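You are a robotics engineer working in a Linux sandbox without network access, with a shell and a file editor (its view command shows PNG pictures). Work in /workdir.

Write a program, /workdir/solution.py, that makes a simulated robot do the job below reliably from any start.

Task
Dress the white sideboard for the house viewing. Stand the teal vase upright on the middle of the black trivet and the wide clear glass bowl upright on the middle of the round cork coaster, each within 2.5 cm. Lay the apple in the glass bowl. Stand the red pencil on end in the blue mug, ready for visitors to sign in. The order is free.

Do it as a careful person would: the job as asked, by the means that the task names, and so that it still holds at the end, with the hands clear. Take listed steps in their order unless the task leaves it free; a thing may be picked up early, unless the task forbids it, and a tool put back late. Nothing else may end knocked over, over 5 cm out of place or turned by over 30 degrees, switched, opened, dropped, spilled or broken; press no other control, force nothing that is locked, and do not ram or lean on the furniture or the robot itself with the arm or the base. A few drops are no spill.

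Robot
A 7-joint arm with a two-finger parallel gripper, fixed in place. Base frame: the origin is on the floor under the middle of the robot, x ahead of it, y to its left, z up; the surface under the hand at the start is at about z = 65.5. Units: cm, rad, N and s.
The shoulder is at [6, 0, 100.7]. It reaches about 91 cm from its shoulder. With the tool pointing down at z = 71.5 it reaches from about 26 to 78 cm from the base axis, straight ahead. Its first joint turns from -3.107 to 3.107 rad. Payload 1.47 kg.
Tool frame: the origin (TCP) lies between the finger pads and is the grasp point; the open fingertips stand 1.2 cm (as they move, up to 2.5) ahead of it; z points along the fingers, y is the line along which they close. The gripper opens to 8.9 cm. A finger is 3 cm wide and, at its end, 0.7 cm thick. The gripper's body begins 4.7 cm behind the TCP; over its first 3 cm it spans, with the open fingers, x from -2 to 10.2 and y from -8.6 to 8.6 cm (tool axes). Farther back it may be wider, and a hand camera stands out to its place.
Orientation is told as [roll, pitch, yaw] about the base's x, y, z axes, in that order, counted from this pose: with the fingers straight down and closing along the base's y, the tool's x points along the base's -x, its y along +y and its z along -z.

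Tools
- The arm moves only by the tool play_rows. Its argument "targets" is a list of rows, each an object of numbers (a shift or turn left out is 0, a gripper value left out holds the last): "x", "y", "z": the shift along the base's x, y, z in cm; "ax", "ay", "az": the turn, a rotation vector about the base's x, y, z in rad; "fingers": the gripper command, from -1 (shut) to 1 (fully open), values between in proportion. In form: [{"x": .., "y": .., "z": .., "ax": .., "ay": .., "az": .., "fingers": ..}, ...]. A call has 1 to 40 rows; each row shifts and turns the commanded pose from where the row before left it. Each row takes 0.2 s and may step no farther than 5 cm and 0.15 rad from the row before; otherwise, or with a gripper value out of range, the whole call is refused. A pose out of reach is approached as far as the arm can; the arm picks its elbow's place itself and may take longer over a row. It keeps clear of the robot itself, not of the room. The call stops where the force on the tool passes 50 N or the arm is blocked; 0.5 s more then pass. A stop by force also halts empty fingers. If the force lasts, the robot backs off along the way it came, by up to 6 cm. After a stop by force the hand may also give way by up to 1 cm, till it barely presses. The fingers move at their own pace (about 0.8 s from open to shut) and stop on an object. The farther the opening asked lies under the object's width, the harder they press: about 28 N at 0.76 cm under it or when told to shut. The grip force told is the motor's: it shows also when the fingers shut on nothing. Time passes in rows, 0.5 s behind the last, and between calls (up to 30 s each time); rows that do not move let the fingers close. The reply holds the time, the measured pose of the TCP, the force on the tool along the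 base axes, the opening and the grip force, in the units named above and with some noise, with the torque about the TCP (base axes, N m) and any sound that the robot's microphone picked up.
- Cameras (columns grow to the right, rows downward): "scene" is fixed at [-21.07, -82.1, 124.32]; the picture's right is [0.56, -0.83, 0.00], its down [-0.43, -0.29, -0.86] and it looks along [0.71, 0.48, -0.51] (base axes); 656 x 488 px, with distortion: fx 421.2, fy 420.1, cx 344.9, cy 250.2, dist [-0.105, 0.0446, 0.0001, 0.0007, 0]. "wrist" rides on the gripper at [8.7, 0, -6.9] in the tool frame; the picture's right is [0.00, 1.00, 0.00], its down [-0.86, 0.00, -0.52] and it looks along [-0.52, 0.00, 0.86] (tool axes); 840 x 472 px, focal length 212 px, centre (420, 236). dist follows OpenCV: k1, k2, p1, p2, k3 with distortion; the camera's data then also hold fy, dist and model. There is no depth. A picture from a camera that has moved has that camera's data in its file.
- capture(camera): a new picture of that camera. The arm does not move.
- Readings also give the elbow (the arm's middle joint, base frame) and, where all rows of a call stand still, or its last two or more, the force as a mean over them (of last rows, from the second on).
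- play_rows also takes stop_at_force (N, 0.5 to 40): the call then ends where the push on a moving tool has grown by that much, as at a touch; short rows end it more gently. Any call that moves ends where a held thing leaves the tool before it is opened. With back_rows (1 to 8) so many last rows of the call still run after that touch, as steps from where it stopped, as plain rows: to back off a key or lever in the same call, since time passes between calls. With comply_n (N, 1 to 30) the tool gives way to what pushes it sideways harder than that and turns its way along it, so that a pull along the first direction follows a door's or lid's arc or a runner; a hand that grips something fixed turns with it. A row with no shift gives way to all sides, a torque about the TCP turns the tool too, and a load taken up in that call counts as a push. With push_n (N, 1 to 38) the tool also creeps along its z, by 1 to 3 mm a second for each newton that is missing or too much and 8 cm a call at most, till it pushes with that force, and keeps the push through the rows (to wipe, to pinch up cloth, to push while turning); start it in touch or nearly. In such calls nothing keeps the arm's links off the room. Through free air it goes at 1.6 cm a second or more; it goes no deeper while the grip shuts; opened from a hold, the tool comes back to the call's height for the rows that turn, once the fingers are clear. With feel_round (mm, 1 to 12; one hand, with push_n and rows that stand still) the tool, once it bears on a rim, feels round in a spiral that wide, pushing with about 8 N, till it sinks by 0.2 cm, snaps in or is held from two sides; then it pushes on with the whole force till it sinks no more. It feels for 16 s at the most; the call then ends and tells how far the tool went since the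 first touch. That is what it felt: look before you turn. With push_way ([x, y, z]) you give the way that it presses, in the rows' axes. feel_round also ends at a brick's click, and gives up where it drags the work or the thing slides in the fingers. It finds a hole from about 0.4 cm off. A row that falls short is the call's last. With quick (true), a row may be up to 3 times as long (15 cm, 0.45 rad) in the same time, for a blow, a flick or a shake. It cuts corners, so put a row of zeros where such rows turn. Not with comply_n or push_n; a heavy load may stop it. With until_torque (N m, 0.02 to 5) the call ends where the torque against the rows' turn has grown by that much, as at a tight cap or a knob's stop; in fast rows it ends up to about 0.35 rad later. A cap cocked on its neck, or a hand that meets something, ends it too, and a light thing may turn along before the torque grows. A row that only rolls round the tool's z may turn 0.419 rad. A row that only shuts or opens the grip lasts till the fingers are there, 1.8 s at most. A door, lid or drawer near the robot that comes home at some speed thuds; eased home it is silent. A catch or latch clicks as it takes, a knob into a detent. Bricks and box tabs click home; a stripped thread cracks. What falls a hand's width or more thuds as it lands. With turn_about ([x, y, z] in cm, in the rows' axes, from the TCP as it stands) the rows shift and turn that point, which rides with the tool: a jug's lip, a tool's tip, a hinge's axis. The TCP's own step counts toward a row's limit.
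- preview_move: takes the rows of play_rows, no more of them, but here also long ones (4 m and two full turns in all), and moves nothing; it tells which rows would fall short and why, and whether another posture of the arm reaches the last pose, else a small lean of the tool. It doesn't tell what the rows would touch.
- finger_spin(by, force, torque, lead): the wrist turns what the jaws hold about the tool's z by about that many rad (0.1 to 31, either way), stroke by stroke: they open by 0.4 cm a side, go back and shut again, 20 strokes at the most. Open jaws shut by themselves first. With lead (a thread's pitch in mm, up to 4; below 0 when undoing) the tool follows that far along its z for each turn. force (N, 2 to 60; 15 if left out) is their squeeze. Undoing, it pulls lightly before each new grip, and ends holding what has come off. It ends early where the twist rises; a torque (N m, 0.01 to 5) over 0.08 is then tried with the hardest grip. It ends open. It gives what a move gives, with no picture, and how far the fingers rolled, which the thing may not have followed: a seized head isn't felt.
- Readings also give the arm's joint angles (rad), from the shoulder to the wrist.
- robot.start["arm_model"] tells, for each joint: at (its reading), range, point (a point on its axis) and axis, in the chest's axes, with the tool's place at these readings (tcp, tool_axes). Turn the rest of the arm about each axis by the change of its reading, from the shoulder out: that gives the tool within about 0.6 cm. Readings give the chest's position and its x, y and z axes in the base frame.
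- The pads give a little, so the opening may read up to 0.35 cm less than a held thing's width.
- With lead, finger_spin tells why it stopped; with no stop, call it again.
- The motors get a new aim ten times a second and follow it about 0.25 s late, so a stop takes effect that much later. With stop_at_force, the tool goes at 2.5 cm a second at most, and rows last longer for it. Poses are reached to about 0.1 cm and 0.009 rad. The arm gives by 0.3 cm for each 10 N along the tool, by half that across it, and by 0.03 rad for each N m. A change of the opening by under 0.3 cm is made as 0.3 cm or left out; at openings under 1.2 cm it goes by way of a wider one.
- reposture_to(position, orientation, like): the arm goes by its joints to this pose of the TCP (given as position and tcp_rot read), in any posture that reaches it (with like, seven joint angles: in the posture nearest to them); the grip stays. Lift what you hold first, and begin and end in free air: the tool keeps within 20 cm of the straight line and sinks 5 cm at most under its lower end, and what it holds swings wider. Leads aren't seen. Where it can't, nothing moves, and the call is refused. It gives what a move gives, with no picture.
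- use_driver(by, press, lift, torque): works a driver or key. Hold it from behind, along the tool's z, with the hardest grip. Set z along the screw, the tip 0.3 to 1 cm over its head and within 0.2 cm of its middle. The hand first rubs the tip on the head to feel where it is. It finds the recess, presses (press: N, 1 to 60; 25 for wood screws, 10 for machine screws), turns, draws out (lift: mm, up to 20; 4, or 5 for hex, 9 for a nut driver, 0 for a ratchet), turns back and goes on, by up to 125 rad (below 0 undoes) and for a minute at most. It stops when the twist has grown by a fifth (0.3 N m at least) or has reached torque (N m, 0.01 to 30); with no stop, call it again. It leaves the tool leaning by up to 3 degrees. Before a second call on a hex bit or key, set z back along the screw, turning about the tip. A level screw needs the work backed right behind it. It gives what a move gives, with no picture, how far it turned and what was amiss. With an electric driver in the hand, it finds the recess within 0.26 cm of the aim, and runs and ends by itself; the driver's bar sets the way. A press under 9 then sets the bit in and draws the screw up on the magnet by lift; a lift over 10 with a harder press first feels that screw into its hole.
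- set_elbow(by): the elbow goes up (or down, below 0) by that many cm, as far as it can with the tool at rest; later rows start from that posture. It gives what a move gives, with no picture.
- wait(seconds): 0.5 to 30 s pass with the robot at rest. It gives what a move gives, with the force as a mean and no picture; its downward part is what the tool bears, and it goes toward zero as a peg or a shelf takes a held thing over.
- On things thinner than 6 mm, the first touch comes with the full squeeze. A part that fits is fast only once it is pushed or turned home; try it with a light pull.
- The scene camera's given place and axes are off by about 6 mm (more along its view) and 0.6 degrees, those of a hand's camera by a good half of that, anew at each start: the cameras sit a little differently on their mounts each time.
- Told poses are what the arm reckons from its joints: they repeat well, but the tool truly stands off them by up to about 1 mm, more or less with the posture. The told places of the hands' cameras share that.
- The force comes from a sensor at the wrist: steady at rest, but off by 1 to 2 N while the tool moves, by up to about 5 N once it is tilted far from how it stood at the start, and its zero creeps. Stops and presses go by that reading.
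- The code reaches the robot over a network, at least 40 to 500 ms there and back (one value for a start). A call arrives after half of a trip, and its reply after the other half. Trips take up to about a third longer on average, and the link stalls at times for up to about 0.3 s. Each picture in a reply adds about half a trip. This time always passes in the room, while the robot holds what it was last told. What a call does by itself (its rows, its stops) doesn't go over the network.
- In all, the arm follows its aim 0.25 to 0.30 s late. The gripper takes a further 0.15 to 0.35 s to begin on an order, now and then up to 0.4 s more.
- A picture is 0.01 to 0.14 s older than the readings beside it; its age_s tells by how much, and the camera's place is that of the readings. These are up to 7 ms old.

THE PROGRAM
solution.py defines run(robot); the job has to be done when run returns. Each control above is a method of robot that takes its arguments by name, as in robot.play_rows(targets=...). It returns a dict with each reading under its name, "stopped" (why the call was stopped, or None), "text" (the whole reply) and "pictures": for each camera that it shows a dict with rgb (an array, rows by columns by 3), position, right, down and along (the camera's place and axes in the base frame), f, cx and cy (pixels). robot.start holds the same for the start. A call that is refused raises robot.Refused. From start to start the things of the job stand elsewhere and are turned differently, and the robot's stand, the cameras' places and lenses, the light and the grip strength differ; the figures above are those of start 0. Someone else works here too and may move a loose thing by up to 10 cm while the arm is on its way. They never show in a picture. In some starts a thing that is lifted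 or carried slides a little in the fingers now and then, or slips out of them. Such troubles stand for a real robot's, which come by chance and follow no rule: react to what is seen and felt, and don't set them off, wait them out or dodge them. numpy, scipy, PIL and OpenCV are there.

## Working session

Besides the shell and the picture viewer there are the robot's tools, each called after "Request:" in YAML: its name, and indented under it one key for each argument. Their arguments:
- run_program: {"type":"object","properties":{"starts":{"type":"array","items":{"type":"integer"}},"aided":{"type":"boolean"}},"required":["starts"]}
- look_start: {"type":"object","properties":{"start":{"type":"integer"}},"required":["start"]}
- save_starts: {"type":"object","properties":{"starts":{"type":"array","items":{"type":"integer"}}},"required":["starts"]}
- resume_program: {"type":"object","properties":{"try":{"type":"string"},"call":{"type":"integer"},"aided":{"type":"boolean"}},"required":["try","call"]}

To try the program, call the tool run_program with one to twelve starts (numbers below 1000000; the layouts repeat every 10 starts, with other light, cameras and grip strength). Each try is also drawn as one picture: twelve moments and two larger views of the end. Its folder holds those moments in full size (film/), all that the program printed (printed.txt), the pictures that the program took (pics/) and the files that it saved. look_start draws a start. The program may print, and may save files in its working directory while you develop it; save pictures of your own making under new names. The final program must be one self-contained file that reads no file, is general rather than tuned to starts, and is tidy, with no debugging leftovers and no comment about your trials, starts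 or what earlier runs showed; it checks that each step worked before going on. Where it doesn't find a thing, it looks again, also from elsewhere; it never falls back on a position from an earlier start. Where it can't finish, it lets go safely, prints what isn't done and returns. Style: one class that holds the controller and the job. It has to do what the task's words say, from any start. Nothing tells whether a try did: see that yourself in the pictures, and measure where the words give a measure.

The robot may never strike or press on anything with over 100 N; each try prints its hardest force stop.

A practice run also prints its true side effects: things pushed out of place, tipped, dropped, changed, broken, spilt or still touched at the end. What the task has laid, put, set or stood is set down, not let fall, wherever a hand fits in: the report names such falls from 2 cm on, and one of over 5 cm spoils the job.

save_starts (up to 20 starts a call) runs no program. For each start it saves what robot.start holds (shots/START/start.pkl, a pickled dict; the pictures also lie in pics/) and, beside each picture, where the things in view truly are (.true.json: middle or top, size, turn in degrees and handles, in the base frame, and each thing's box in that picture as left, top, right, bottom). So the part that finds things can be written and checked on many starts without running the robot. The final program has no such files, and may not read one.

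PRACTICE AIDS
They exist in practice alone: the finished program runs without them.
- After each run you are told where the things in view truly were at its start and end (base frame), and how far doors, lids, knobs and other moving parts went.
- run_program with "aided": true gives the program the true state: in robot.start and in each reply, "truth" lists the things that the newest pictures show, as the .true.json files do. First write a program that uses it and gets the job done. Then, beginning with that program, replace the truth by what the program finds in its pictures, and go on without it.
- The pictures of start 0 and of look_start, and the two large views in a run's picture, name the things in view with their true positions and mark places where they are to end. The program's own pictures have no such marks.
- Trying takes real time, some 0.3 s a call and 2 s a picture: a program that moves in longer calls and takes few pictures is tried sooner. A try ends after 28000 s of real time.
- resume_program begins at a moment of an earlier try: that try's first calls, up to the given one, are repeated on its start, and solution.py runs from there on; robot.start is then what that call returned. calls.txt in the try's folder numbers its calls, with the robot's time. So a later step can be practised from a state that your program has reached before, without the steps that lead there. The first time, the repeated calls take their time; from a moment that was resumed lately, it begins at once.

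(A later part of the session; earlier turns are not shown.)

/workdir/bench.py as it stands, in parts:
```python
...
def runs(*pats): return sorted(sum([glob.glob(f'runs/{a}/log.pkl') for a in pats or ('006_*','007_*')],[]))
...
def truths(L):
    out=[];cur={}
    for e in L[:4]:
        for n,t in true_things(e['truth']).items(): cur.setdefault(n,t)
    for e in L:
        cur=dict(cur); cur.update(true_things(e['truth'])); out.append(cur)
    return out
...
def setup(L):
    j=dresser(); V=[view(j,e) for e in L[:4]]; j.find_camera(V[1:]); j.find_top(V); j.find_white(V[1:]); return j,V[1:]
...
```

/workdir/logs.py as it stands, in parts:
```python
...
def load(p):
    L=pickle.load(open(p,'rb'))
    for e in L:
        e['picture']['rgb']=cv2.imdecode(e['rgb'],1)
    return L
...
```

```bash
cd /workdir && ls runs/008_*17*; grep -vE '^\.\.\.|route|grip ' runs/008_*17*/printed.txt | sed -E 's/ q \[.*//; s/ +/ /g' | cut -c1-165
```

```text
calls.txt
film
film.png
log.pkl
pics
printed.txt
solution.py
survey list -> None | call 15
 best_grasp bowl -> [46.87 27.02 73.41 0.48 0.28 0.3 ] | call 16
 find bowl pic 4 True score 0.73 err 0.2 [49.06 23.16 69.42]
 feel [45.87 25.63 77.54 0.49 0.28 0.3 ] 0.45 5 -> False | call 20 at [45.84 25.46 77.53 0.49 0.28 0.3 ] w 3.96 F [-0.1 -0.4 -0.1]
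 * pic 5 call 21 bowl [44.3, 20.9, 69.5] tilt 0 z [65.5, 73.5] 
 find bowl pic 5 True score 0.78 err 0.2 [44.12 20.86 69.42]
 best_grasp bowl -> [39.79 23.12 73.41 1.02 0.28 0.3 ] | call 22
 find bowl pic 6 True score 0.74 err 0.3 [44. 20.78 69.42]
 feel [40. 21.29 77.54 1.02 0.28 0.3 ] 0.45 5 -> False | call 26 at [40.01 21.29 77.56 1.03 0.28 0.3 ] w 3.96 F [-0.2 -0.4 0. ]
 find bowl pic 7 True score 0.91 err 0.1 [44.22 21. 69.42]
 feel [39.89 23.26 73.41 1.03 0.28 0.3 ] 0.45 5 -> False | call 28 at [39.86 23.32 73.34 1.03 0.28 0.3 ] w 3.96 F [-0.1 -0.3 0. ]
 find bowl pic 8 True score 0.74 err 0.3 [44. 20.86 69.42]
pick bowl -> True | call 31 at [39.81 23.27 76.36 1.03 0.28 0.3 ] w 0.76 F [-0.1 -0.5 -3.2]
 * pic 9 call 34 bowl [70.7, 36.0, 71.8] tilt 6 z [67.0, 76.6] in hand centre [-0.19 5.75 2.76] expected [-0.44 5.78 2.47]
 find coaster pic 9 True score 0.71 err 0.1 [70.54 35.86 65.8 ]
 aim [66.29 37.95 74.01 1.03 0.28 0.3 ] -> [66.2 38.1 74.01 1.03 0.28 0.3 ] | call 34
 feel [66.2 38.1 75.01 1.03 0.28 0.3 ] 0.4 4 -> False | call 36 at [66.23 38.12 74.99 1.04 0.28 0.3 ] w 0.72 F [ 0. -0.4 -2.5]
 * pic 10 call 37 bowl [70.7, 36.3, 70.8] tilt 7 z [66.0, 75.6] in hand centre [-0.15 5.74 2.81] expected [-0.44 5.78 2.47]
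 find coaster pic 10 True score 0.76 err 0.1 [70.52 35.94 65.8 ]
 aim [66.2 38.1 74.01 1.03 0.28 0.3 ] -> [66.18 38.17 74.01 1.03 0.28 0.3 ] | call 37
 ! 38 play_rows 86.3 stopped in row 7: touch [] [66.18, 38.13, 74.59] [-0.1, -0.2, -1.2] 0.72
 feel [66.2 38.1 72.01 1.03 0.28 0.3 ] 0.12 3 -> True | call 38 at [66.18 38.13 74.59 1.04 0.28 0.3 ] w 0.72 F [-0.1 -0.2 -1.2]
put bowl -> True | call 40 at [67.06 33.84 84.73 1.04 0.28 0.3 ] w 2.99 F [-0.2 -0.1 -0.7]
 * pic 11 call 41 bowl [70.7, 36.9, 70.1] tilt 0 z [66.1, 74.1] 
 find bowl pic 11 True score 0.91 err 0.2 [70.66 37.08 70.02]
check bowl -> True | call 41
 best_grasp apple -> [41.22 45.22 70.55 1.17 0. 0. ] | call 42
 find apple pic 12 True score 1.03 err 0.2 [41.08 45.54 68.78]
 feel [41.08 45.54 75.05 1.18 0. 0. ] 0.45 5 -> False | call 46 at [41.13 45.56 75.07 1.17 -0. -0. ] w 8.89 F [-0.1 -0.2 -0.2]
 find apple pic 13 True score 0.99 err 0.2 [41.08 45.52 68.78]
 feel [41.08 45.52 70.55 1.18 0. 0. ] 0.45 5 -> False | call 48 at [41.1 45.62 70.59 1.17 -0. -0. ] w 8.89 F [-0.2 0.1 -0.1]
 find apple pic 14 True score 0.91 err 0.2 [41.08 45.54 68.78]
pick apple -> True | call 51 at [41.11 45.59 73.52 1.18 0. 0. ] w 6.95 F [-0.4 -0.2 -1.5]
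 * pic 15 call 55 apple [70.7, 37.0, 81.1] tilt 17 z [76.5, 85.7] in hand centre [-0.1 0.01 1.91] expected [-0. 0. 1.77]
 find bowl pic 15 True score 0.73 err 0.1 [70.72 37. 70.02]
 aim [70.42 36.66 73.77 1.04 0. 0.3 ] -> [70.47 36.58 73.77 1.04 0. 0.3 ] | call 55
 feel [70.47 36.58 75.57 1.04 0. 0.3 ] 0.4 4 -> False | call 57 at [70.49 36.6 75.64 1.05 -0. 0.3 ] w 6.84 F [-0.1 -0.2 -1.7]
 * pic 16 call 58 apple [70.7, 37.0, 73.2] tilt 16 z [68.6, 77.7] in hand centre [-0.28 -0.03 2.47] expected [-0. 0. 1.77]
 find bowl pic 16 True score 0.82 err 0.2 [70.58 37. 70.02]
 aim [70.47 36.58 73.77 1.04 0. 0.3 ] -> [70.34 36.58 73.77 1.04 0. 0.3 ] | call 58
 ! 59 play_rows 128.4 stopped in row 8: touch [] [70.52, 36.61, 75.16] [-0.4, -0.4, 0.3] 6.84
 feel [70.47 36.58 71.77 1.04 0. 0.3 ] 0.12 3 -> True | call 59 at [70.52 36.61 75.16 1.05 -0. 0.3 ] w 6.84 F [-0.4 -0.4 0.3]
 feel [70.52 36.62 77.65 1.05 -0. 0.3 ] 0.3 3 -> False | call 62 at [70.44 36.58 77.67 1.05 -0. 0.3 ] w 6.16 F [-0.2 -0.5 -0.3]
put apple -> True | call 63 at [68.82 33.8 88.17 1.05 -0. 0.3 ] w 6.16 F [ 0.1 -0.1 0. ]
 * pic 17 call 64 apple [70.7, 37.0, 69.8] tilt 0 z [66.5, 73.0] 
 find apple pic 17 True score 1.11 err 0.1 [70.7 37.08 69.83]
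check apple -> True | call 64
 best_grasp pencil -> [38.87 27.58 68.29 1.58 0. -0.12] | call 65
 find pencil pic 18 True score 0.62 err 0.3 [38.56 23.58 65.9 ]
 feel [38.41 28.28 72.76 1.6 0. -0.12] 0.45 5 -> False | call 69 at [38.45 28.31 72.75 1.6 0. -0.12] w 3.49 F [-0.1 -0.1 0. ]
 find pencil pic 19 True score 0.61 err 0.3 [38.8 23.42 65.9 ]
 feel [38.79 27.67 68.99 1.57 0. -0.12] 0.45 5 -> False | call 71 at [38.72 27.69 68.99 1.58 -0. -0.12] w 3.49 F [-0.2 -0.3 -0.1]
 find pencil pic 20 True score 0.60 err 0.5 [38.64 23.26 65.9 ]
 ! 73 play_rows 154.9 stopped in row 13: touch [] [38.74, 27.56, 68.13] [-0.2, -0.1, 0.4] 3.49
 feel [38.79 27.54 67.9 1.57 0. -0.12] 0.08 3 -> True | call 73 at [38.74 27.56 68.13 1.57 0. -0.12] w 3.49 F [-0.2 -0.1 0.4]
pick pencil -> True | call 76 at [38.75 27.57 71.26 1.57 0. -0.12] w 0.72 F [-0.5 0. 0. ]
 * pic 21 call 81 pencil [67.2, 9.9, 85.5] tilt 74 z [77.1, 93.9] in hand centre [-3.56 0.13 2.79] expected [-3.85 0. 2.88]
 find mug pic 21 False score 0.13 err 0.0 
 aim [66.93 8.61 79.24 1.43 0. 1.18] -> [66.92 8.5 78.85 1.43 0. 1.18] | call 81
 feel [66.92 8.5 80.85 1.43 0. 1.18] 0.4 4 -> False | call 83 at [66.93 8.5 80.76 1.43 -0. 1.18] w 0.72 F [ 0.4 -0.8 0.1]
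 * pic 22 call 84 pencil [67.2, 9.7, 76.3] tilt 74 z [67.9, 84.7] in hand centre [-3.67 0.09 2.82] expected [-3.45 0. 2.83]
 find mug pic 22 False score 0.07 err 0.0 
 aim [66.92 8.5 78.85 1.43 0. 1.18] -> [66.92 8.53 78.92 1.43 0. 1.14] | call 84
 ! 85 play_rows 184.3 stopped in row 18: touch [] [66.92, 8.5, 78.95] [0.7, -0.6, 0.7] 0.68
 feel [66.92 8.5 76.85 1.43 0. 1.18] 0.12 3 -> True | call 85 at [66.92 8.5 78.95 1.43 -0. 1.18] w 0.68 F [ 0.7 -0.6 0.7]
put pencil -> True | call 87 at [65.52 -1.65 83.12 1.43 0. 1.18] w 2.99 F [ 0.3 -0.6 0.1]
 * pic 23 call 88 pencil [66.6, 9.5, 73.3] tilt 58 z [66.1, 80.6] 
 find pencil pic 23 True score 0.55 err 0.9 [66.46 10.35 74.12]
check pencil -> True | call 88
 best_grasp vase -> [ 72.28 -27.17 85.38 0.66 0. 0.6 ] | call 89
 find vase pic 24 True score 1.51 err 0.1 [ 72.48 -26.7 76. ]
 feel [ 70.06 -28.6 89.1 0.67 0. 0.6 ] 0.45 5 -> False | call 94 at [ 70.01 -28.51 89.1 0.66 0. 0.6 ] w 7.96 F [-0.4 -0.3 0.1]
 find vase pic 25 True score 1.14 err 0.1 [ 72.3 -26.7 76. ]
 feel [ 71.88 -27.03 85.38 0.66 0. 0.6 ] 0.45 5 -> False | call 96 at [ 71.89 -27.06 85.39 0.66 0. 0.61] w 7.96 F [ 0.3 -0.4 0.3]
 find vase pic 26 True score 1.21 err 0.1 [ 72.3 -26.78 76. ]
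pick vase -> True | call 99 at [ 71.9 -27.08 88.34 0.66 0. 0.61] w 4.32 F [ 0.1 -0.4 -4.5]
 * pic 27 call 103 vase [37.6, -24.5, 79.8] tilt 1 z [69.2, 90.4] in hand centre [-4.88 0.06 8.04] expected [-4.86 -0. 8.05]
 find trivet pic 27 True score 0.25 err 0.1 [ 37.22 -24.14 66.4 ]
 aim [ 37.09 -24.78 87.18 0.65 -0. 0.6 ] -> [ 36.79 -24.47 87.18 0.65 -0. 0.6 ] | call 103
 feel [ 36.79 -24.47 88.18 0.65 -0. 0.6 ] 0.4 4 -> False | call 105 at [ 36.86 -24.41 88.22 0.65 -0.01 0.59] w 4.32 F [ 0. -0.5 -4.3]
 * pic 28 call 106 vase [37.3, -24.3, 78.8] tilt 1 z [68.2, 89.4] in hand centre [-4.92 0.13 8.05] expected [-4.86 -0. 8.05]
 find trivet pic 28 True score 0.30 err 0.1 [ 37.3 -24.22 66.4 ]
 aim [ 36.79 -24.47 87.18 0.65 -0. 0.6 ] -> [ 36.87 -24.54 87.18 0.65 -0. 0.6 ] | call 106
 ! 107 play_rows 224.9 stopped in row 10: touch [] [36.85, -24.46, 87.26] [-0.3, -0.8, -3.5] 4.32
 feel [ 36.79 -24.47 85.18 0.65 -0. 0.6 ] 0.12 3 -> True | call 107 at [ 36.85 -24.46 87.26 0.65 -0.01 0.59] w 4.32 F [-0.3 -0.8 -3.5]
put vase -> True | call 109 at [ 31.89 -28.2 96.3 0.65 0. 0.6 ] w 6.95 F [ 0.1 -0.7 -0.3]
 * pic 29 call 110 vase [37.3, -24.4, 77.8] tilt 0 z [67.3, 88.3] 
 find vase pic 29 True score 1.51 err 0.2 [ 37.3 -24.22 77.8 ]
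check vase -> True | call 110
 find dish pic 32 False score 0.16 err 0.0 
survey -> None | call 122
```

```bash
cd /workdir && cat logs.py; cat > mk_layouts.py <<'E'
from bench import *
import json
out={}
for p in runs('006_*','007_*','008_*'):
    L=load(p); s=int(p.split('start')[1].split('/')[0])
    if s%10 in out: continue
    j,V=setup(L); T=truths(L)[0]
    out[s%10]=dict(top=vars(j.top),things={n:dict(foot=t.foot,axis=t.axis,raw=t.raw) for n,t in T.items()})
    print(s,list(T))
pickle.dump(out,open('layouts.pkl','wb'))
E
python3 mk_layouts.py; python3 - <<'E'
import pickle
d=pickle.load(open('/workdir/layouts.pkl','rb')); print(sorted(d)); print(d[1]['things']['mug']['raw'])
E
```

```text
import pickle,cv2,numpy as np,glob
def load(p):
    L=pickle.load(open(p,'rb'))
    for e in L:
        e['picture']['rgb']=cv2.imdecode(e['rgb'],1)
    return L
def sheet(ims,cols,path,scale=1):
    ims=[cv2.resize(i,None,fx=scale,fy=scale,interpolation=cv2.INTER_AREA if scale<1 else cv2.INTER_CUBIC) for i in ims]
    while len(ims)%cols: ims.append(np.zeros_like(ims[0]))
    cv2.imwrite(path,np.vstack([np.hstack(ims[i:i+cols]) for i in range(0,len(ims),cols)])[...,::-1])
1 ['vase', 'trivet', 'bowl', 'coaster', 'apple', 'pencil', 'mug', 'tin', 'dish']
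3 ['vase', 'trivet', 'bowl', 'coaster', 'apple', 'pencil', 'mug', 'tin', 'dish']
4 ['vase', 'trivet', 'bowl', 'coaster', 'apple', 'pencil', 'mug', 'tin', 'dish']
5 ['vase', 'trivet', 'bowl', 'apple', 'pencil', 'mug', 'dish', 'tin', 'coaster']
6 ['vase', 'trivet', 'bowl', 'coaster', 'apple', 'pencil', 'mug', 'dish', 'tin']
7 ['vase', 'trivet', 'bowl', 'coaster', 'apple', 'pencil', 'mug', 'tin', 'dish']
8 ['vase', 'trivet', 'bowl', 'coaster', 'apple', 'pencil', 'mug', 'dish', 'tin']
9 ['vase', 'trivet', 'bowl', 'coaster', 'apple', 'pencil', 'mug', 'tin', 'dish']
10 ['vase', 'trivet', 'bowl', 'coaster', 'apple', 'pencil', 'mug', 'tin', 'dish']
12 ['vase', 'trivet', 'bowl', 'coaster', 'apple', 'pencil', 'mug', 'tin', 'dish']
[0, 1, 2, 3, 4, 5, 6, 7, 8, 9]
{'name': 'mug', 'centre': [64.4, -25.7, 70.2], 'size': [11.6, 7.8, 9.5], 'yaw': 175.0, 'tilt': 0, 'foot_top_z': [65.5, 75.0], 'handles': [[59.1, -25.2, 71.0]]}
```

Request:
run_program:
  starts: [20,21,22,23,24,25,26,27,28,29]
  aided: true

```text
start 20: the program ran to its end; ended at 220 s after 116 calls; force stops 0; side effects: none; picture: runs/009_start20/film.png
truly, at the start (base frame, cm): teal vase middle [40.7, -66.6, 76.0], turned -94.0 degrees; trivet top [17.3, -53.0, 67.3], turned 43.0 degrees; glass candle bowl middle [88.3, -0.6, 69.5], turned -59.0 degrees; coaster top [64.7, -19.6, 66.1], turned 180.0 degrees; apple middle [68.4, -2.1, 68.8], turned -95.0 degrees; pencil middle [29.4, -30.0, 65.9], turned 49.0 degrees; mug middle [58.6, -51.4, 70.2], turned -73.0 degrees; trivet middle [17.3, -53.0, 66.4], turned 43.0 degrees; lid middle [47.4, -36.1, 77.9], turned 135.0 degrees; small dish middle [4.9, -62.2, 67.0], turned 135.0 degrees; candle tin middle [47.4, -36.1, 71.9],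 turned 135.0 degrees
truly, at the end (base frame, cm): teal vase middle [17.3, -52.9, 77.8], turned -94.0 degrees; trivet top [17.3, -53.0, 67.3], turned 43.0 degrees; glass candle bowl middle [64.4, -19.8, 70.1], turned -60.0 degrees; apple middle [64.4, -19.8, 69.8], turned -100.0 degrees; pencil middle [59.9, -49.4, 73.4], turned 15.0 degrees; mug middle [58.6, -51.4, 70.2], turned -73.0 degrees; coaster middle [64.7, -19.6, 65.8], turned 180.0 degrees; lid middle [47.4, -36.1, 77.9], turned 135.0 degrees
...........................................................................................................................................................................................................................................................................................................................................................................................................................................................................................................................................................................................................................................................................................................................................................................................................................................................................................................................................................................................................................................................................................................................................................................................................................................................................................................................................................................................................................................................................................................................................................................................................................................................................................................................................................................................................................................................................................................................................................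........................................................................................................................................................................................................................................................................................................................................................................................................................................................................................................................................................................................................................................

start 21: the program ran to its end; ended at 618 s after 263 calls; force stops 0; side effects: teal vase tipped; picture: runs/009_start21/film.png
truly, at the start (base frame, cm): teal vase middle [58.5, -42.6, 76.0], turned -167.0 degrees; trivet top [36.5, -21.7, 67.3], turned -30.0 degrees; glass candle bowl middle [41.6, 47.1, 69.5], turned 73.0 degrees; coaster top [66.5, 39.1, 66.1], turned 170.0 degrees; apple middle [45.8, 25.8, 68.8], turned -90.0 degrees; pencil middle [31.1, 21.7, 65.9], turned 47.0 degrees; mug middle [64.4, -25.7, 70.2], turned 175.0 degrees; lid middle [49.0, 9.4, 77.9], turned 180.0 degrees; candle tin middle [49.0, 9.4, 71.9], turned 180.0 degrees
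truly, at the end (base frame, cm): teal vase middle [46.8, -36.3, 70.5], turned -129.0 degrees; trivet top [36.0, -21.1, 67.3], turned -29.0 degrees; glass candle bowl middle [66.7, 39.4, 70.1], turned 87.0 degrees; coaster top [66.5, 39.1, 66.1], turned 170.0 degrees; apple middle [67.0, 39.4, 70.0], turned -89.0 degrees; pencil middle [67.5, -24.4, 73.3], turned 49.0 degrees; mug middle [64.4, -25.7, 70.2], turned 175.0 degrees; lid middle [49.0, 9.4, 77.9], turned 180.0 degrees; candle tin middle [49.0, 9.4, 71.9], turned 180.0 degrees; coaster middle [66.5, 39.1, 65.8], turned 170.0 degrees
truly, parts that move: white sideboard upper dining drawer slides from 0 (shut) to 320 (open) mm: 0 at the start, 0 to 0 on the way, 0 at the end; sliding sideboard door slides from 0 (shut) to 390 (open) mm: 0 at the start, 0 to 0 on the way, 0 at the end
...................................................................................................................................................................................................................................................................................................................................................................................................................................................................................................................................................................................................................................................................................................................................................................................................................................................................................................................................................................................................................................................................................................................................................................................................................................................................................................................................................................................................................................................................................................................................................................................................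................................................................................................................................................................................................................................................................................................................................................................................................................................................................................................................................................................................................................................................................................................................................................................................................................................................................................................................................................................................................

start 22: the program ran to its end; ended at 234 s after 120 calls; force stops 0; side effects: none; picture: runs/009_start22/film.png
truly, at the start (base frame, cm): teal vase middle [66.8, -30.4, 76.0], turned -156.0 degrees; trivet top [46.8, -28.5, 67.3], turned 82.0 degrees; glass candle bowl middle [32.2, 42.8, 69.5], turned 75.0 degrees; coaster top [62.3, 35.3, 66.1], turned -20.0 degrees; apple middle [39.5, 28.5, 68.8], turned 18.0 degrees; pencil middle [42.2, 16.1, 65.9], turned -144.0 degrees; mug middle [62.9, -12.4, 70.2], turned -96.0 degrees
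truly, at the end (base frame, cm): teal vase middle [46.7, -28.6, 77.8], turned -155.0 degrees; trivet top [46.8, -28.5, 67.3], turned 82.0 degrees; glass candle bowl middle [62.3, 35.4, 70.1], turned 79.0 degrees; coaster top [62.3, 35.3, 66.1], turned -20.0 degrees; apple middle [62.4, 35.4, 69.8], turned 26.0 degrees; pencil middle [64.3, -9.3, 73.3], turned -134.0 degrees; mug middle [62.9, -12.4, 70.2], turned -96.0 degrees; coaster middle [62.3, 35.3, 65.8], turned -20.0 degrees; lid middle [49.0, -4.6, 77.9], turned 180.0 degrees
truly, parts that move: white sideboard upper dining drawer slides from 0 (shut) to 320 (open) mm: 0 at the start, 0 to 0 on the way, 0 at the end; sliding sideboard door slides from 0 (shut) to 390 (open) mm: 0 at the start, 0 to 0 on the way, 0 at the end; white sideboard upper lounge drawer slides from 0 (shut) to 320 (open) mm: 0 at the start, 0 to 0 on the way, 0 at the end
..................................................................................................................................................................................................................................................................................................................................................................................................................................................................................................................................................................................................................................................................................................................................................................................................................................................................................................................................................................................................................................................................................................................................................................................................................................................................................................................................................................................................................................................................................................................................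.................................................................................................................................................................................................................................................................................................................................................................................................................................................................................................................................................................................................................................................................................................................................................................................................................................................................................................................................................................................................................................................................

start 23: the program ran to its end; ended at 433 s after 188 calls; force stops 0; side effects: none; picture: runs/009_start23/film.png
truly, at the start (base frame, cm): teal vase middle [74.5, 16.5, 76.0], turned -103.0 degrees; trivet top [42.5, 12.1, 67.3], turned -75.0 degrees; glass candle bowl middle [13.4, 75.1, 69.5], turned 146.0 degrees; coaster top [44.0, 60.3, 66.1], turned 28.0 degrees; apple middle [13.1, 54.7, 68.8], turned 168.0 degrees; pencil middle [24.0, 25.6, 65.9], turned -114.0 degrees; mug middle [61.3, 38.1, 70.2], turned 159.0 degrees; lid middle [36.2, 40.2, 77.9], turned -135.0 degrees; candle tin middle [36.2, 40.2, 71.9], turned -135.0 degrees
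truly, at the end (base frame, cm): teal vase middle [42.5, 12.3, 77.8], turned -100.0 degrees; trivet top [42.5, 12.1, 67.3], turned -75.0 degrees; glass candle bowl middle [43.8, 61.0, 70.1], turned 172.0 degrees; coaster top [44.0, 60.3, 66.1], turned 28.0 degrees; apple middle [44.0, 61.1, 69.9], turned 175.0 degrees; pencil middle [63.4, 39.5, 73.3], turned -89.0 degrees; mug middle [61.4, 38.3, 70.2], turned 157.0 degrees; lid middle [36.2, 40.2, 77.9], turned -135.0 degrees; candle tin middle [36.2, 40.2, 71.9], turned -135.0 degrees; coaster middle [44.0, 60.3, 65.8], turned 28.0 degrees
truly, parts that move: sliding sideboard door slides from 0 (shut) to 390 (open) mm: 0 at the start, 0 to 0 on the way, 0 at the end
...............................................................................................................................................................................................................................................................................................................................................................................................................................................................................................................................................................................................................................................................................................................................................................................................................................................................................................................................................................................................................................................................................................................................................................................................................................................................................................................................................................................................................................................................................................................................................................................................................................................................................................................................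....................................................................................................................................................................................................................................................................................................................................................................................................................................................................................................................................................................................................................................................................................................................................................................................................................................................................

start 24: the program ran to its end; ended at 274 s after 135 calls; force stops 0; side effects: none; picture: runs/009_start24/film.png
truly, at the start (base frame, cm): teal vase middle [75.1, -10.6, 76.0], turned 100.0 degrees; trivet top [44.0, -14.4, 67.3], turned 175.0 degrees; glass candle bowl middle [59.4, 58.4, 69.5], turned -127.0 degrees; coaster top [54.7, 41.8, 66.1], turned -47.0 degrees; apple middle [38.6, 54.9, 68.8], turned 155.0 degrees; pencil middle [39.6, 12.8, 65.9], turned -49.0 degrees; mug middle [78.5, 4.3, 70.2], turned -128.0 degrees
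truly, at the end (base frame, cm): teal vase middle [43.9, -14.3, 77.8], turned 103.0 degrees; trivet top [44.0, -14.4, 67.3], turned 175.0 degrees; glass candle bowl middle [54.4, 41.9, 70.1], turned -122.0 degrees; coaster top [54.7, 41.8, 66.1], turned -47.0 degrees; apple middle [54.5, 42.0, 69.8], turned 152.0 degrees; pencil middle [81.6, 5.7, 73.3], turned 5.0 degrees; mug middle [78.5, 4.3, 70.2], turned -128.0 degrees; small dish middle [47.5, -30.1, 67.0], turned 180.0 degrees; trivet middle [44.0, -14.4, 66.4], turned 175.0 degrees
truly, parts that move: white sideboard upper dining drawer slides from 0 (shut) to 320 (open) mm: 0 at the start, 0 to 0 on the way, 0 at the end; sliding sideboard door slides from 0 (shut) to 390 (open) mm: 0 at the start, 0 to 0 on the way, 0 at the end
........................................................................................................................................................................................................................................................................................................................................................................................................................................................................................................................................................................................................................................................................................................................................................................................................................................................................................................................................................................................................................................................................................................................................................................................................................................................................................................................................................................................................................................................................................................................................................................................................................................................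...........................................................................................................................................................................................................................................................................................................................................................................................................................................................................................................................................................................................................................................................................................................................................................................................................................................................................................................................................

start 25: the program ran to its end; ended at 495 s after 221 calls; force stops 0; side effects: none; picture: runs/009_start25/film.png
truly, at the start (base frame, cm): teal vase middle [73.3, 27.3, 76.0], turned -133.0 degrees; trivet top [44.9, 16.8, 67.3], turned -7.0 degrees; glass candle bowl middle [9.4, 81.1, 69.5], turned 65.0 degrees; coaster top [14.0, 62.5, 66.1], turned -75.0 degrees; apple middle [5.3, 49.1, 68.8], turned -163.0 degrees; pencil middle [14.5, 47.7, 65.9], turned -136.0 degrees; mug middle [40.0, 56.8, 70.2], turned 67.0 degrees; lid middle [30.5, 45.8, 77.9], turned -135.0 degrees
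truly, at the end (base frame, cm): teal vase middle [44.7, 16.8, 77.8], turned -134.0 degrees; trivet top [44.9, 16.8, 67.3], turned -7.0 degrees; glass candle bowl middle [14.2, 62.5, 70.1], turned 61.0 degrees; coaster top [14.0, 62.5, 66.1], turned -75.0 degrees; apple middle [14.1, 62.5, 69.8], turned -162.0 degrees; pencil middle [37.8, 56.4, 73.4], turned 148.0 degrees; mug middle [40.0, 56.8, 70.2], turned 67.0 degrees; coaster middle [14.0, 62.5, 65.8], turned -75.0 degrees; lid middle [30.5, 45.8, 77.9], turned -135.0 degrees
truly, parts that move: white sideboard upper dining drawer slides from 0 (shut) to 320 (open) mm: 0 at the start, 0 to 0 on the way, 0 at the end; sliding sideboard door slides from 0 (shut) to 390 (open) mm: 0 at the start, 0 to 0 on the way, 0 at the end
................................................................................................................................................................................................................................................................................................................................................................................................................................................................................................................................................................................................................................................................................................................................................................................................................................................................................................................................................................................................................................................................................................................................................................................................................................................................................................................................................................................................................................................................................................................................................................................................................................................................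...................................................................................................................................................................................................................................................................................................................................................................................................................................................................................................................................................................................................................................................................................................................................................................................................................................................................................................................................

start 26: the program ran to its end; ended at 629 s after 283 calls; force stops 0; side effects: none; picture: runs/009_start26/film.png
truly, at the start (base frame, cm): teal vase middle [72.7, -19.6, 76.0], turned 42.0 degrees; trivet top [48.3, -16.3, 67.3], turned -5.0 degrees; glass candle bowl middle [46.5, 58.6, 69.5], turned -178.0 degrees; coaster top [54.0, 35.5, 66.1], turned -9.0 degrees; apple middle [40.5, 25.1, 68.8], turned 35.0 degrees; pencil middle [33.6, -4.6, 65.9], turned -100.0 degrees; mug middle [68.5, 0.7, 70.2], turned 2.0 degrees; coaster middle [54.0, 35.5, 65.8], turned -9.0 degrees; lid middle [60.6, 16.0, 77.9], turned 180.0 degrees; candle tin middle [60.6, 16.0, 71.9], turned 180.0 degrees
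truly, at the end (base frame, cm): teal vase middle [48.1, -16.2, 77.8], turned 37.0 degrees; trivet top [48.3, -16.3, 67.3], turned -5.0 degrees; glass candle bowl middle [54.1, 35.7, 70.1], turned -179.0 degrees; coaster top [54.0, 35.5, 66.1], turned -9.0 degrees; apple middle [54.1, 35.7, 69.8], turned 33.0 degrees; pencil middle [33.6, -4.6, 65.9], turned -100.0 degrees; mug middle [68.5, 0.7, 70.2], turned 2.0 degrees; coaster middle [54.0, 35.5, 65.8], turned -9.0 degrees
...........................................................................................................................................................................................................................................................................................................................................................................................................................................................................................................................................................................................................................................................................................................................................................................................................................................................................................................................................................................................................................................................................................................................................................................................................................................................................................................................................................................................................................................................................................................................................................................................................................................................................................................................................................................................................................................................................................................................................................................................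........................................................................................................................................................................................................................................................................................................................................................................................................................................................................................................................................................................................................

start 27: the program ran to its end; ended at 236 s after 122 calls; force stops 0; side effects: none; picture: runs/009_start27/film.png
truly, at the start (base frame, cm): teal vase middle [72.4, -26.8, 76.0], turned 100.0 degrees; trivet top [37.2, -24.2, 67.3], turned 15.0 degrees; glass candle bowl middle [49.3, 23.1, 69.5], turned 121.0 degrees; coaster top [70.6, 35.9, 66.1], turned 36.0 degrees; apple middle [41.2, 45.4, 68.8], turned -172.0 degrees; pencil middle [38.8, 23.7, 65.9], turned 90.0 degrees; mug middle [64.9, 8.0, 70.2], turned 167.0 degrees; lid middle [47.4, 6.0, 77.9], turned 180.0 degrees; candle tin middle [47.4, 6.0, 71.9], turned 180.0 degrees
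truly, at the end (base frame, cm): teal vase middle [37.0, -24.1, 77.8], turned 99.0 degrees; trivet top [37.2, -24.2, 67.3], turned 15.0 degrees; glass candle bowl middle [70.3, 35.7, 70.1], turned 125.0 degrees; coaster top [70.6, 35.9, 66.1], turned 36.0 degrees; apple middle [70.5, 35.9, 69.9], turned -167.0 degrees; pencil middle [66.5, 9.5, 73.4], turned 86.0 degrees; mug middle [64.9, 8.0, 70.2], turned 167.0 degrees; coaster middle [70.6, 35.9, 65.8], turned 36.0 degrees
truly, parts that move: white sideboard upper dining drawer slides from 0 (shut) to 320 (open) mm: 0 at the start, 0 to 0 on the way, 0 at the end; sliding sideboard door slides from 0 (shut) to 390 (open) mm: 0 at the start, 0 to 0 on the way, 0 at the end; white sideboard upper lounge drawer slides from 0 (shut) to 320 (open) mm: 0 at the start, 0 to 0 on the way, 0 at the end
.............................................................................................................................................................................................................................................................................................................................................................................................................................................................................................................................................................................................................................................................................................................................................................................................................................................................................................................................................................................................................................................................................................................................................................................................................................................................................................................................................................................................................................................................................................................................................................................................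......................................................................................................................................................................................................................................................................................................................................................................................................................................................................................................................................................................................................................................................................................................................................................................................................................................................................................................................................................................................................

start 28: the program ran to its end; ended at 909 s after 358 calls; force stops 0; side effects: candle tin was pushed out of place; picture: runs/009_start28/film.png
truly, at the start (base frame, cm): teal vase middle [69.9, 32.0, 76.0], turned -170.0 degrees; trivet top [48.8, 18.7, 67.3], turned -114.0 degrees; glass candle bowl middle [11.3, 72.7, 69.5], turned -7.0 degrees; coaster top [30.5, 57.3, 66.1], turned -145.0 degrees; apple middle [18.7, 42.2, 68.8], turned 2.0 degrees; pencil middle [34.0, 23.3, 65.9], turned -132.0 degrees; mug middle [50.5, 46.8, 70.2], turned 111.0 degrees; lid middle [36.8, 38.2, 77.9], turned -135.0 degrees; candle tin middle [36.8, 38.2, 71.9], turned -135.0 degrees; coaster middle [30.5, 57.3, 65.8], turned -145.0 degrees
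truly, at the end (base frame, cm): teal vase middle [49.1, 18.0, 77.8], turned -173.0 degrees; glass candle bowl middle [30.7, 57.7, 70.1], turned 1.0 degrees; coaster top [30.5, 57.3, 66.1], turned -145.0 degrees; apple middle [30.8, 57.7, 69.7], turned -5.0 degrees; pencil middle [30.6, 27.6, 65.9], turned -106.0 degrees; mug middle [50.5, 46.8, 70.2], turned 111.0 degrees; coaster middle [30.5, 57.3, 65.8], turned -145.0 degrees
truly, parts that move: sliding sideboard door slides from 0 (shut) to 390 (open) mm: 0 at the start, 0 to 0 on the way, 0 at the end
.....................................................................................................................................................................................................................................................................................................................................................................................................................................................................................................................................................................................................................................................................................................................................................................................................................................................................................................................................................................................................................................................................................................................................................................................................................................................................................................................................................................................................................................................................................................................................................................................................................................................................................................................................................................................................................................................................................................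..............................................................................................................................................................................................................................................................................................................................................................................................................................................................................................................................................................................................................................................................................................

start 29: the program ran to its end; ended at 508 s after 234 calls; force stops 0; side effects: teal vase was let fall 5 cm into its place; picture: runs/009_start29/film.png
truly, at the start (base frame, cm): teal vase middle [56.7, -46.3, 76.0], turned -3.0 degrees; trivet top [33.5, -31.3, 67.3], turned 70.0 degrees; glass candle bowl middle [65.7, 42.3, 69.5], turned 42.0 degrees; coaster top [64.0, 11.1, 66.1], turned -178.0 degrees; apple middle [39.3, 22.9, 68.8], turned 125.0 degrees; pencil middle [29.9, 10.7, 65.9], turned 38.0 degrees; mug middle [64.8, -16.6, 70.2], turned 120.0 degrees; lid middle [49.0, -1.1, 77.9], turned 180.0 degrees; candle tin middle [49.0, -1.1, 71.9], turned 180.0 degrees; trivet middle [33.5, -31.3, 66.4], turned 70.0 degrees
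truly, at the end (base frame, cm): teal vase middle [55.6, -46.9, 76.0], turned 11.0 degrees; trivet top [33.5, -31.3, 67.3], turned 70.0 degrees; glass candle bowl middle [64.5, 11.3, 70.1], turned 57.0 degrees; coaster top [64.0, 11.1, 66.1], turned -178.0 degrees; apple middle [64.5, 11.4, 69.7], turned 130.0 degrees; pencil middle [67.8, -16.1, 74.3], turned 48.0 degrees; mug middle [64.8, -16.6, 70.2], turned 120.0 degrees; lid middle [49.0, -1.1, 77.9], turned 180.0 degrees; coaster middle [64.0, 11.1, 65.8], turned -178.0 degrees; candle tin middle [49.0, -1.1, 71.9], turned 180.0 degrees
....................................................................................................................................................................................................................................................................................................................................................................................................................................................................................................................................................................................................................................................................................................................................................................................................................................................................................................................................................................................................................................................................................................................................................................................................................................................................................................................................................................................................................................................................................................................................................................................................................................................................................................................................................................................................................................................................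...............................................................................................................................................................................................................................................................................................................................................................................................................................................................................................................................................................................................................................................................................................................................
```

```bash
cd /workdir && cat > rl.sh <<'E'
#!/bin/bash
# usage: rl.sh run [grep-from] [lines]
grep -vE '^\.\.\.|route|grip ' runs/$1/printed.txt | sed -E 's/ q \[.*//; s/ +/ /g; s/play_rows //; s/in hand centre/ih/; s/expected/exp/' | cut -c1-150
E
chmod +x rl.sh; python3 events.py '009_*'; for s in 21 23 25 26 28 29; do echo == $s; ./rl.sh 009_start$s | grep -E '^(pick|put|check|survey|Not)' | sed -E 's/ \| call ([0-9]+).*/@\1/; s/ -> True/+/; s/ -> False/-/; s/ -> None//' | tr '\n' ' '; echo; done
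```

```text
runs/009_start20/log.pkl 31
 pic19 call74 pencil slid [ 0.7 -0.1 -0.2] tilt 75 z [77.6, 94.4] w 0.63
runs/009_start21/log.pkl 65
 pic19 call78 pencil MOVED [2.1 2.  0. ] tcp-dist 35
 pic25 call103 vase MOVED [-12.1  12.2   0. ] tcp-dist 23
 pic37 call157 vase MOVED [ 0.4 -5.9 -5.5] tcp-dist 27
runs/009_start22/log.pkl 32
 pic22 call86 vase MOVED [-4.9 -7.6  0. ] tcp-dist 20
runs/009_start23/log.pkl 48
 pic5 call20 bowl MOVED [4.7 5.7 0. ] tcp-dist 14
 pic15 call55 apple slid [0.1 0.1 0.4] tilt 17 z [76.2, 85.5] w 7.0
runs/009_start24/log.pkl 37
 pic5 call19 bowl MOVED [-6.9 -0.8  0. ] tcp-dist 8
 pic13 call51 pencil slid [ 0.4  0.1 -0.3] tilt 74 z [77.6, 94.3] w 0.75
runs/009_start25/log.pkl 55
 pic19 call73 pencil slid [-0.1  0.1 -0.4] tilt 76 z [77.3, 94.1] w 0.67
runs/009_start26/log.pkl 76
runs/009_start27/log.pkl 33
 pic5 call21 bowl MOVED [ 4.2 -3.2  0. ] tcp-dist 12
 pic21 call81 pencil slid [ 0.5  0.1 -0.2] tilt 75 z [77.3, 94.1] w 0.68
runs/009_start28/log.pkl 80
 pic35 call149 tin MOVED [ 2.5 -8.6  0. ] tcp-dist 34
runs/009_start29/log.pkl 63
 pic25 call95 vase MOVED [-0.9 -1.8  0.5] tcp-dist 6
 pic26 call101 vase MOVED [ 0.9  1.9 -0.5] tcp-dist 25
 pic39 call153 vase MOVED [-0.8 -0.5 -0.1] tcp-dist 25
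 pic52 call197 vase MOVED [-0.6 -1.9  0.5] tcp-dist 6
 pic53 call203 vase MOVED [ 0.6  1.9 -0.5] tcp-dist 25
 pic59 call222 vase MOVED [-1.2 -1.7  0.5] tcp-dist 6
 pic60 call226 vase MOVED [ 1.1  2.  -0.5] tcp-dist 24
== 21
survey list@14 pick bowl+@25 put bowl+@34 check bowl+@35 pick apple+@45 put apple+@57 check apple+@58 pick pencil+@70 put pencil-@71 put_back@73 survey@86 pick vase+@96 put vase-@97 put_back@99 survey@111 pick pencil+@123 put pencil+@134 check pencil+@135 pick vase+@146 put vase-@149 put_back@152 survey@165 pick vase-@178 survey@191 pick vase-@204 survey@217 pick vase-@228 survey@241 pick vase-@250 survey@263 Not done: the vase isn't where it belongs, at the trivet. 
== 23
survey list@14 pick bowl+@30 put bowl+@40 check bowl+@41 pick apple+@51 put apple+@63 check apple+@64 pick pencil-@65 survey@79 pick vase+@89 put vase+@99 check vase+@100 pick pencil-@101 survey@113 pick pencil-@114 survey@126 pick pencil-@127 survey@139 pick pencil-@140 survey@152 pick pencil+@165 put pencil+@176 check pencil+@177 survey@188 
== 25
survey list@13 pick bowl+@23 put bowl+@32 check bowl+@33 pick apple+@43 put apple+@56 check apple+@57 pick pencil+@68 put pencil-@92 put_back@98 survey@108 pick vase+@118 put vase+@128 check vase+@129 pick pencil+@141 put pencil-@165 put_back@171 survey@183 pick pencil+@196 put pencil+@207 check pencil+@208 survey@221 
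== 26
survey list@14 pick bowl+@24 put bowl+@33 check bowl+@34 pick apple+@44 put apple+@57 check apple+@58 pick pencil-@71 survey@83 pick vase+@94 put vase-@95 put_back@97 survey@111 pick pencil-@124 survey@137 pick vase+@148 put vase+@158 check vase+@159 pick pencil-@177 survey@192 pick pencil-@209 survey@224 pick pencil-@240 survey@255 pick pencil-@268 survey@283 Not done: the pencil isn't where it belongs, at the mug. 
== 28
survey list@13 pick bowl+@23 put bowl+@32 check bowl+@33 pick apple+@43 put apple+@56 check apple+@57 pick pencil+@70 put pencil-@79 put_back@85 survey@96 pick vase+@106 put vase+@116 check vase+@117 pick pencil+@130 put pencil-@139 put_back@143 survey@157 pick pencil-@170 put_back@172 survey@186 pick pencil+@199 put pencil-@223 put_back@229 survey@244 pick pencil+@257 put pencil-@280 put_back@286 survey@301 pick pencil+@314 put pencil-@338 put_back@344 survey@358 Not done: the pencil isn't where it belongs, at the mug. 
== 29
survey list@15 pick bowl+@25 put bowl+@35 check bowl+@36 pick apple+@46 put apple+@58 check apple+@59 pick pencil+@71 put pencil+@82 check pencil+@83 pick vase-@96 survey@109 pick vase+@119 put vase-@120 put_back@122 survey@135 pick vase-@148 survey@161 pick vase-@174 survey@185 pick vase-@198 survey@210 pick vase-@223 survey@234 Not done: the vase isn't where it belongs, at the trivet. 
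```

```bash
cd /workdir && ./rl.sh 009_start29 | sed -n '/check pencil/,$p' | head -62
```

```text
check pencil -> True | call 83
 best_grasp vase -> [ 56.64 -46.41 85.54 0.04 0. 0.15] | call 84
 find vase pic 22 True score 1.23 err 0.3 [ 56.44 -46.46 76. ]
 feel [ 55.63 -46.49 89.99 0.04 0. 0.15] 0.45 5 -> False | call 88 at [ 55.61 -46.44 89.93 0.04 0. 0.14] w 7.95 F [ 0.1 -0.2 0.3]
 find vase pic 23 True score 1.14 err 0.1 [ 56.76 -46.38 76. ]
 feel [ 56.62 -46.39 85.54 0.04 0. 0.15] 0.45 5 -> False | call 90 at [ 56.61 -46.39 85.55 0.05 -0. 0.15] w 7.95 F [ 0.2 -0.2 0. ]
 find vase pic 24 True score 0.63 err 6.0 [ 51.22 -43.78 70.95]
 best_grasp vase -> [ 56.7 -50.23 71.89 -0.75 0. 0.15] | call 92
 * pic 25 call 95 vase [55.8, -48.1, 76.5] tilt 11 z [64.8, 88.1] 
 find apple pic 25 False score 0.00 err 0.0 
 find vase pic 25 True score 0.87 err 18.5 [ 38.78 -40.78 70.95]
pick vase -> False | call 96 at [ 55.45 -49.16 82.76 -0.75 -0.01 0.15] w 8.2 F [0.3 0.5 3.1]
 * pic 26 call 101 vase [56.7, -46.2, 76.0] tilt 0 z [65.5, 86.5] 
survey -> None | call 109
 best_grasp vase -> [ 56.64 -46.31 85.54 0.05 0. 0.15] | call 110
 find vase pic 29 True score 1.23 err 0.4 [ 56.36 -46.3 76. ]
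 feel [ 55.55 -46.33 89.99 0.04 0. 0.15] 0.45 5 -> False | call 114 at [ 55.6 -46.33 89.95 0.05 0. 0.15] w 8.01 F [-0.1 -0.6 0.1]
 find vase pic 30 True score 1.15 err 0.2 [ 56.68 -46.38 76. ]
 feel [ 56.54 -46.39 85.54 0.04 0. 0.15] 0.45 5 -> False | call 116 at [ 56.63 -46.43 85.55 0.04 -0. 0.15] w 8.01 F [ 0.3 -0.1 0.2]
 find vase pic 31 True score 0.97 err 0.1 [ 56.68 -46.3 76. ]
pick vase -> True | call 119 at [ 56.59 -46.41 88.52 0.04 -0. 0.15] w 4.23 F [ 0. -0.2 -4.1]
 ! 120 250.1 stopped in row 4: the held thing left the tool [] [56.65, -46.49, 90.58] [0.0, -0.5, 0.1] 1.48
 glide [ 56.59 -46.41 90.52 0.04 -0. 0.15] -> False | call 120 at [ 56.65 -46.49 90.58 0.04 -0.01 0.15] w 1.48 F [ 0. -0.5 0.1]
put vase -> False | call 120 at [ 56.65 -46.49 90.58 0.04 -0.01 0.15] w 1.48 F [ 0. -0.5 0.1]
put_back -> None | call 122
 * pic 32 call 127 vase [57.0, -46.3, 76.0] tilt 0 z [65.5, 86.5] 
survey -> None | call 135
 best_grasp vase -> [ 56.94 -46.31 85.54 0.05 0. 0.15] | call 136
 find vase pic 35 True score 1.21 err 0.2 [ 56.86 -46.38 76. ]
 feel [ 56.05 -46.42 89.99 0.05 0. 0.15] 0.45 5 -> False | call 140 at [ 56.04 -46.31 90.02 0.05 0. 0.16] w 7.95 F [ 0.1 -0.1 0.3]
 find vase pic 36 True score 1.16 err 0.0 [ 56.98 -46.3 76. ]
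 feel [ 56.84 -46.31 85.54 0.05 0. 0.15] 0.45 5 -> False | call 142 at [ 56.86 -46.31 85.57 0.04 -0. 0.15] w 7.95 F [ 0. -0.3 -0.3]
 find vase pic 37 True score 0.60 err 6.4 [ 51. -44.22 70.95]
 best_grasp vase -> [ 57.43 -49.71 71.89 -0.79 0. 0.15] | call 144
 * pic 38 call 147 vase [56.6, -46.7, 76.1] tilt 2 z [65.3, 86.9] 
 find vase pic 38 True score 0.90 err 19.1 [ 41.92 -34.46 70.95]
pick vase -> False | call 148 at [ 56.07 -48.55 82.26 -0.79 -0.01 0.15] w 8.04 F [1.8 1.2 4.8]
 * pic 39 call 153 vase [55.8, -47.2, 76.0] tilt 0 z [65.5, 86.5] 
survey -> None | call 161
 best_grasp vase -> [ 55.78 -47.38 85.54 0.03 0. 0.15] | call 162
 find vase pic 42 True score 1.20 err 0.3 [ 55.62 -47.38 76. ]
 feel [ 54.81 -47.4 89.99 0.02 0. 0.15] 0.45 5 -> False | call 166 at [ 54.79 -47.37 89.91 0.02 0. 0.15] w 8.01 F [0. 0.1 0.2]
 find vase pic 43 True score 1.13 err 0.0 [ 55.84 -47.22 76. ]
 feel [ 55.7 -47.22 85.54 0.03 0. 0.15] 0.45 5 -> False | call 168 at [ 55.71 -47.26 85.55 0.03 -0. 0.15] w 7.95 F [ 0.2 0.1 -0.3]
 find vase pic 44 True score 0.67 err 6.0 [ 50.3 -44.7 70.95]
 best_grasp vase -> [ 56.04 -50.92 71.89 -1.04 0. 0.15] | call 170
 find vase pic 45 True score 0.70 err 0.2 [ 55.68 -47.14 76. ]
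pick vase -> False | call 174 at [ 55.25 -49.51 82.94 -1.04 0. 0.15] w 8.15 F [3.7 0.9 8.9]
 glide [ 55.3 -49.46 93.96 -1.04 0.01 0.15] -> False | call 176 at [ 54.76 -49.51 93.15 -1.04 -0.02 0.14] w 8.88 F [ 0. -0.3 0.1]
 find coaster pic 48 False score 0.13 err 0.0 
survey -> None | call 185
 best_grasp vase -> [ 55.64 -47.3 85.54 0.03 0. 0.15] | call 186
 find vase pic 49 True score 1.23 err 0.2 [ 55.6 -47.38 76. ]
 feel [ 54.79 -47.4 89.99 0.02 0. 0.15] 0.45 5 -> False | call 190 at [ 54.71 -47.43 89.96 0.02 0. 0.15] w 8.01 F [ 0.4 -0.1 0. ]
 find vase pic 50 True score 1.12 err 0.2 [ 55.76 -47.38 76. ]
 feel [ 55.62 -47.38 85.54 0.02 0. 0.15] 0.45 5 -> False | call 192 at [ 55.64 -47.48 85.53 0.02 -0. 0.16] w 8.01 F [ 0.3 -0.1 -0.2]
 find vase pic 51 True score 0.66 err 6.2 [ 50. -44.84 70.95]
 best_grasp vase -> [ 56.07 -50.73 71.89 -0.54 0. 0.15] | call 194
 * pic 52 call 197 vase [55.1, -49.1, 76.5] tilt 11 z [64.9, 88.1] 
 find vase pic 52 True score 0.82 err 6.9 [ 48.52 -47.06 70.95]
pick vase -> False | call 198 at [ 54.74 -49.86 82.8 -0.54 0. 0.15] w 8.2 F [0.3 0.3 3.1]
 * pic 53 call 203 vase [55.7, -47.2, 76.0] tilt 0 z [65.5, 86.5] 
```

```bash
cd /workdir && grep -vE '^\.\.\.|grip ' runs/009_start21/printed.txt | sed -E 's/ q \[.*//; s/ +/ /g' | cut -c1-170 | sed -n '/^pick pencil/,$p' | grep -v 'find dish' | head -12;  echo ...; grep -vE '^\.\.\.|grip ' runs/009_start21/printed.txt | sed -E 's/ q \[.*//; s/ +/ /g' | cut -c1-170 | grep -A7 '^pick vase -> True'
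```

```text
pick pencil -> True | call 70 at [33.61 24.33 71.3 0.82 0. -0.12] w 0.72 F [0.3 0.2 0. ]
 route [[34.0, 24.0, 82.0], [35.0, 7.0, 82.0], [67.0, -25.0, 90.0]] [ 67.24 -25.21 89.94 0.38 -0. 1.18] 1.5s
 ! 71 play_rows 157.1 stopped in row 7: the held thing left the tool [] [33.64, 24.24, 80.79] [0.5, 0.0, 0.0] 0.0
 glide [33.61 24.33 82.3 0.82 0. -0.12] -> False | call 71 at [33.64 24.24 80.79 0.82 0. -0.12] w 0.0 F [0.5 0. 0. ]
put pencil -> False | call 71 at [33.64 24.24 80.79 0.82 0. -0.12] w 0.0 F [0.5 0. 0. ]
put_back -> None | call 73
 route [[35.0, 25.0, 92.0], [45.0, 33.0, 97.0]] [45.04 33. 97.07 0. 0. 0.55] 0.0s
 * pic 19 call 78 pencil [33.2, 23.7, 65.9] tilt 36 z [65.3, 66.4] 
 route [[45.0, 33.0, 97.0], [50.0, -3.0, 98.0]] [49.87 -3. 97.76 0. 0. 0.4 ] 0.1s
 route [[50.0, -3.0, 98.0], [45.0, -39.0, 97.0]] [ 45.04 -39. 97.07 0. 0. 0.55] 0.1s
survey -> None | call 86
 best_grasp vase -> [ 58.41 -42.59 85.54 0.37 0. 0.15] | call 87
...
pick vase -> True | call 96 at [ 58.45 -42.81 88.86 0.36 -0.02 0.15] w 4.28 F [ 0.6 -0.8 2.7]
 route [[58.0, -43.0, 89.0], [36.0, -22.0, 89.0]] [ 36.43 -21.68 89.34 0.43 0. 0.15] 0.2s
 ! 97 play_rows 216.7 stopped in row 13: the held thing left the tool [] [42.52, -27.28, 89.66] [0.0, 0.0, 4.8] 0.0
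 glide [ 36.43 -21.68 89.34 0.43 0. 0.15] -> False | call 97 at [ 42.52 -27.28 89.66 0.42 -0. 0.15] w 0.0 F [0. 0. 4.8]
put vase -> False | call 97 at [ 42.52 -27.28 89.66 0.42 -0. 0.15] w 0.0 F [0. 0. 4.8]
put_back -> None | call 99
 route [[41.0, -28.0, 100.0], [45.0, -39.0, 97.0]] [ 45.04 -39. 97.07 0. 0. 0.55] 0.0s
 * pic 25 call 103 vase [46.4, -30.4, 76.0] tilt 0 z [65.5, 86.5] 
--
pick vase -> True | call 146 at [ 46.4 -30.37 88.66 0.93 -0.01 0. ] w 4.28 F [ 0.3 -0.4 -0.2]
 route [[46.0, -30.0, 91.0], [36.0, -21.0, 91.0]] [ 36. -21. 89.35 0.96 0. 0. ] 0.2s
 glide [ 36. -21. 89.35 0.96 0. 0. ] -> False | call 149 at [ 36.24 -21.19 90.48 0.96 -0.01 -0.01] w 4.28 F [-2.1 1.5 18. ]
put vase -> False | call 149 at [ 36.24 -21.19 90.48 0.96 -0.01 -0.01] w 4.28 F [-2.1 1.5 18. ]
 route [[36.0, -21.0, 91.0], [46.0, -30.0, 91.0]] [ 46.42 -30.33 88.52 0.93 -0. 0. ] 0.1s
 ! 150 play_rows 338.3 stopped in row 7: the held thing left the tool [] [43.85, -28.07, 89.92] [0.2, -0.3, 0.0] 0.0
 glide [ 46.42 -30.33 90.52 0.93 -0. 0. ] -> False | call 150 at [ 43.85 -28.07 89.92 0.94 -0. -0. ] w 0.0 F [ 0.2 -0.3 0. ]
put_back -> None | call 152
```

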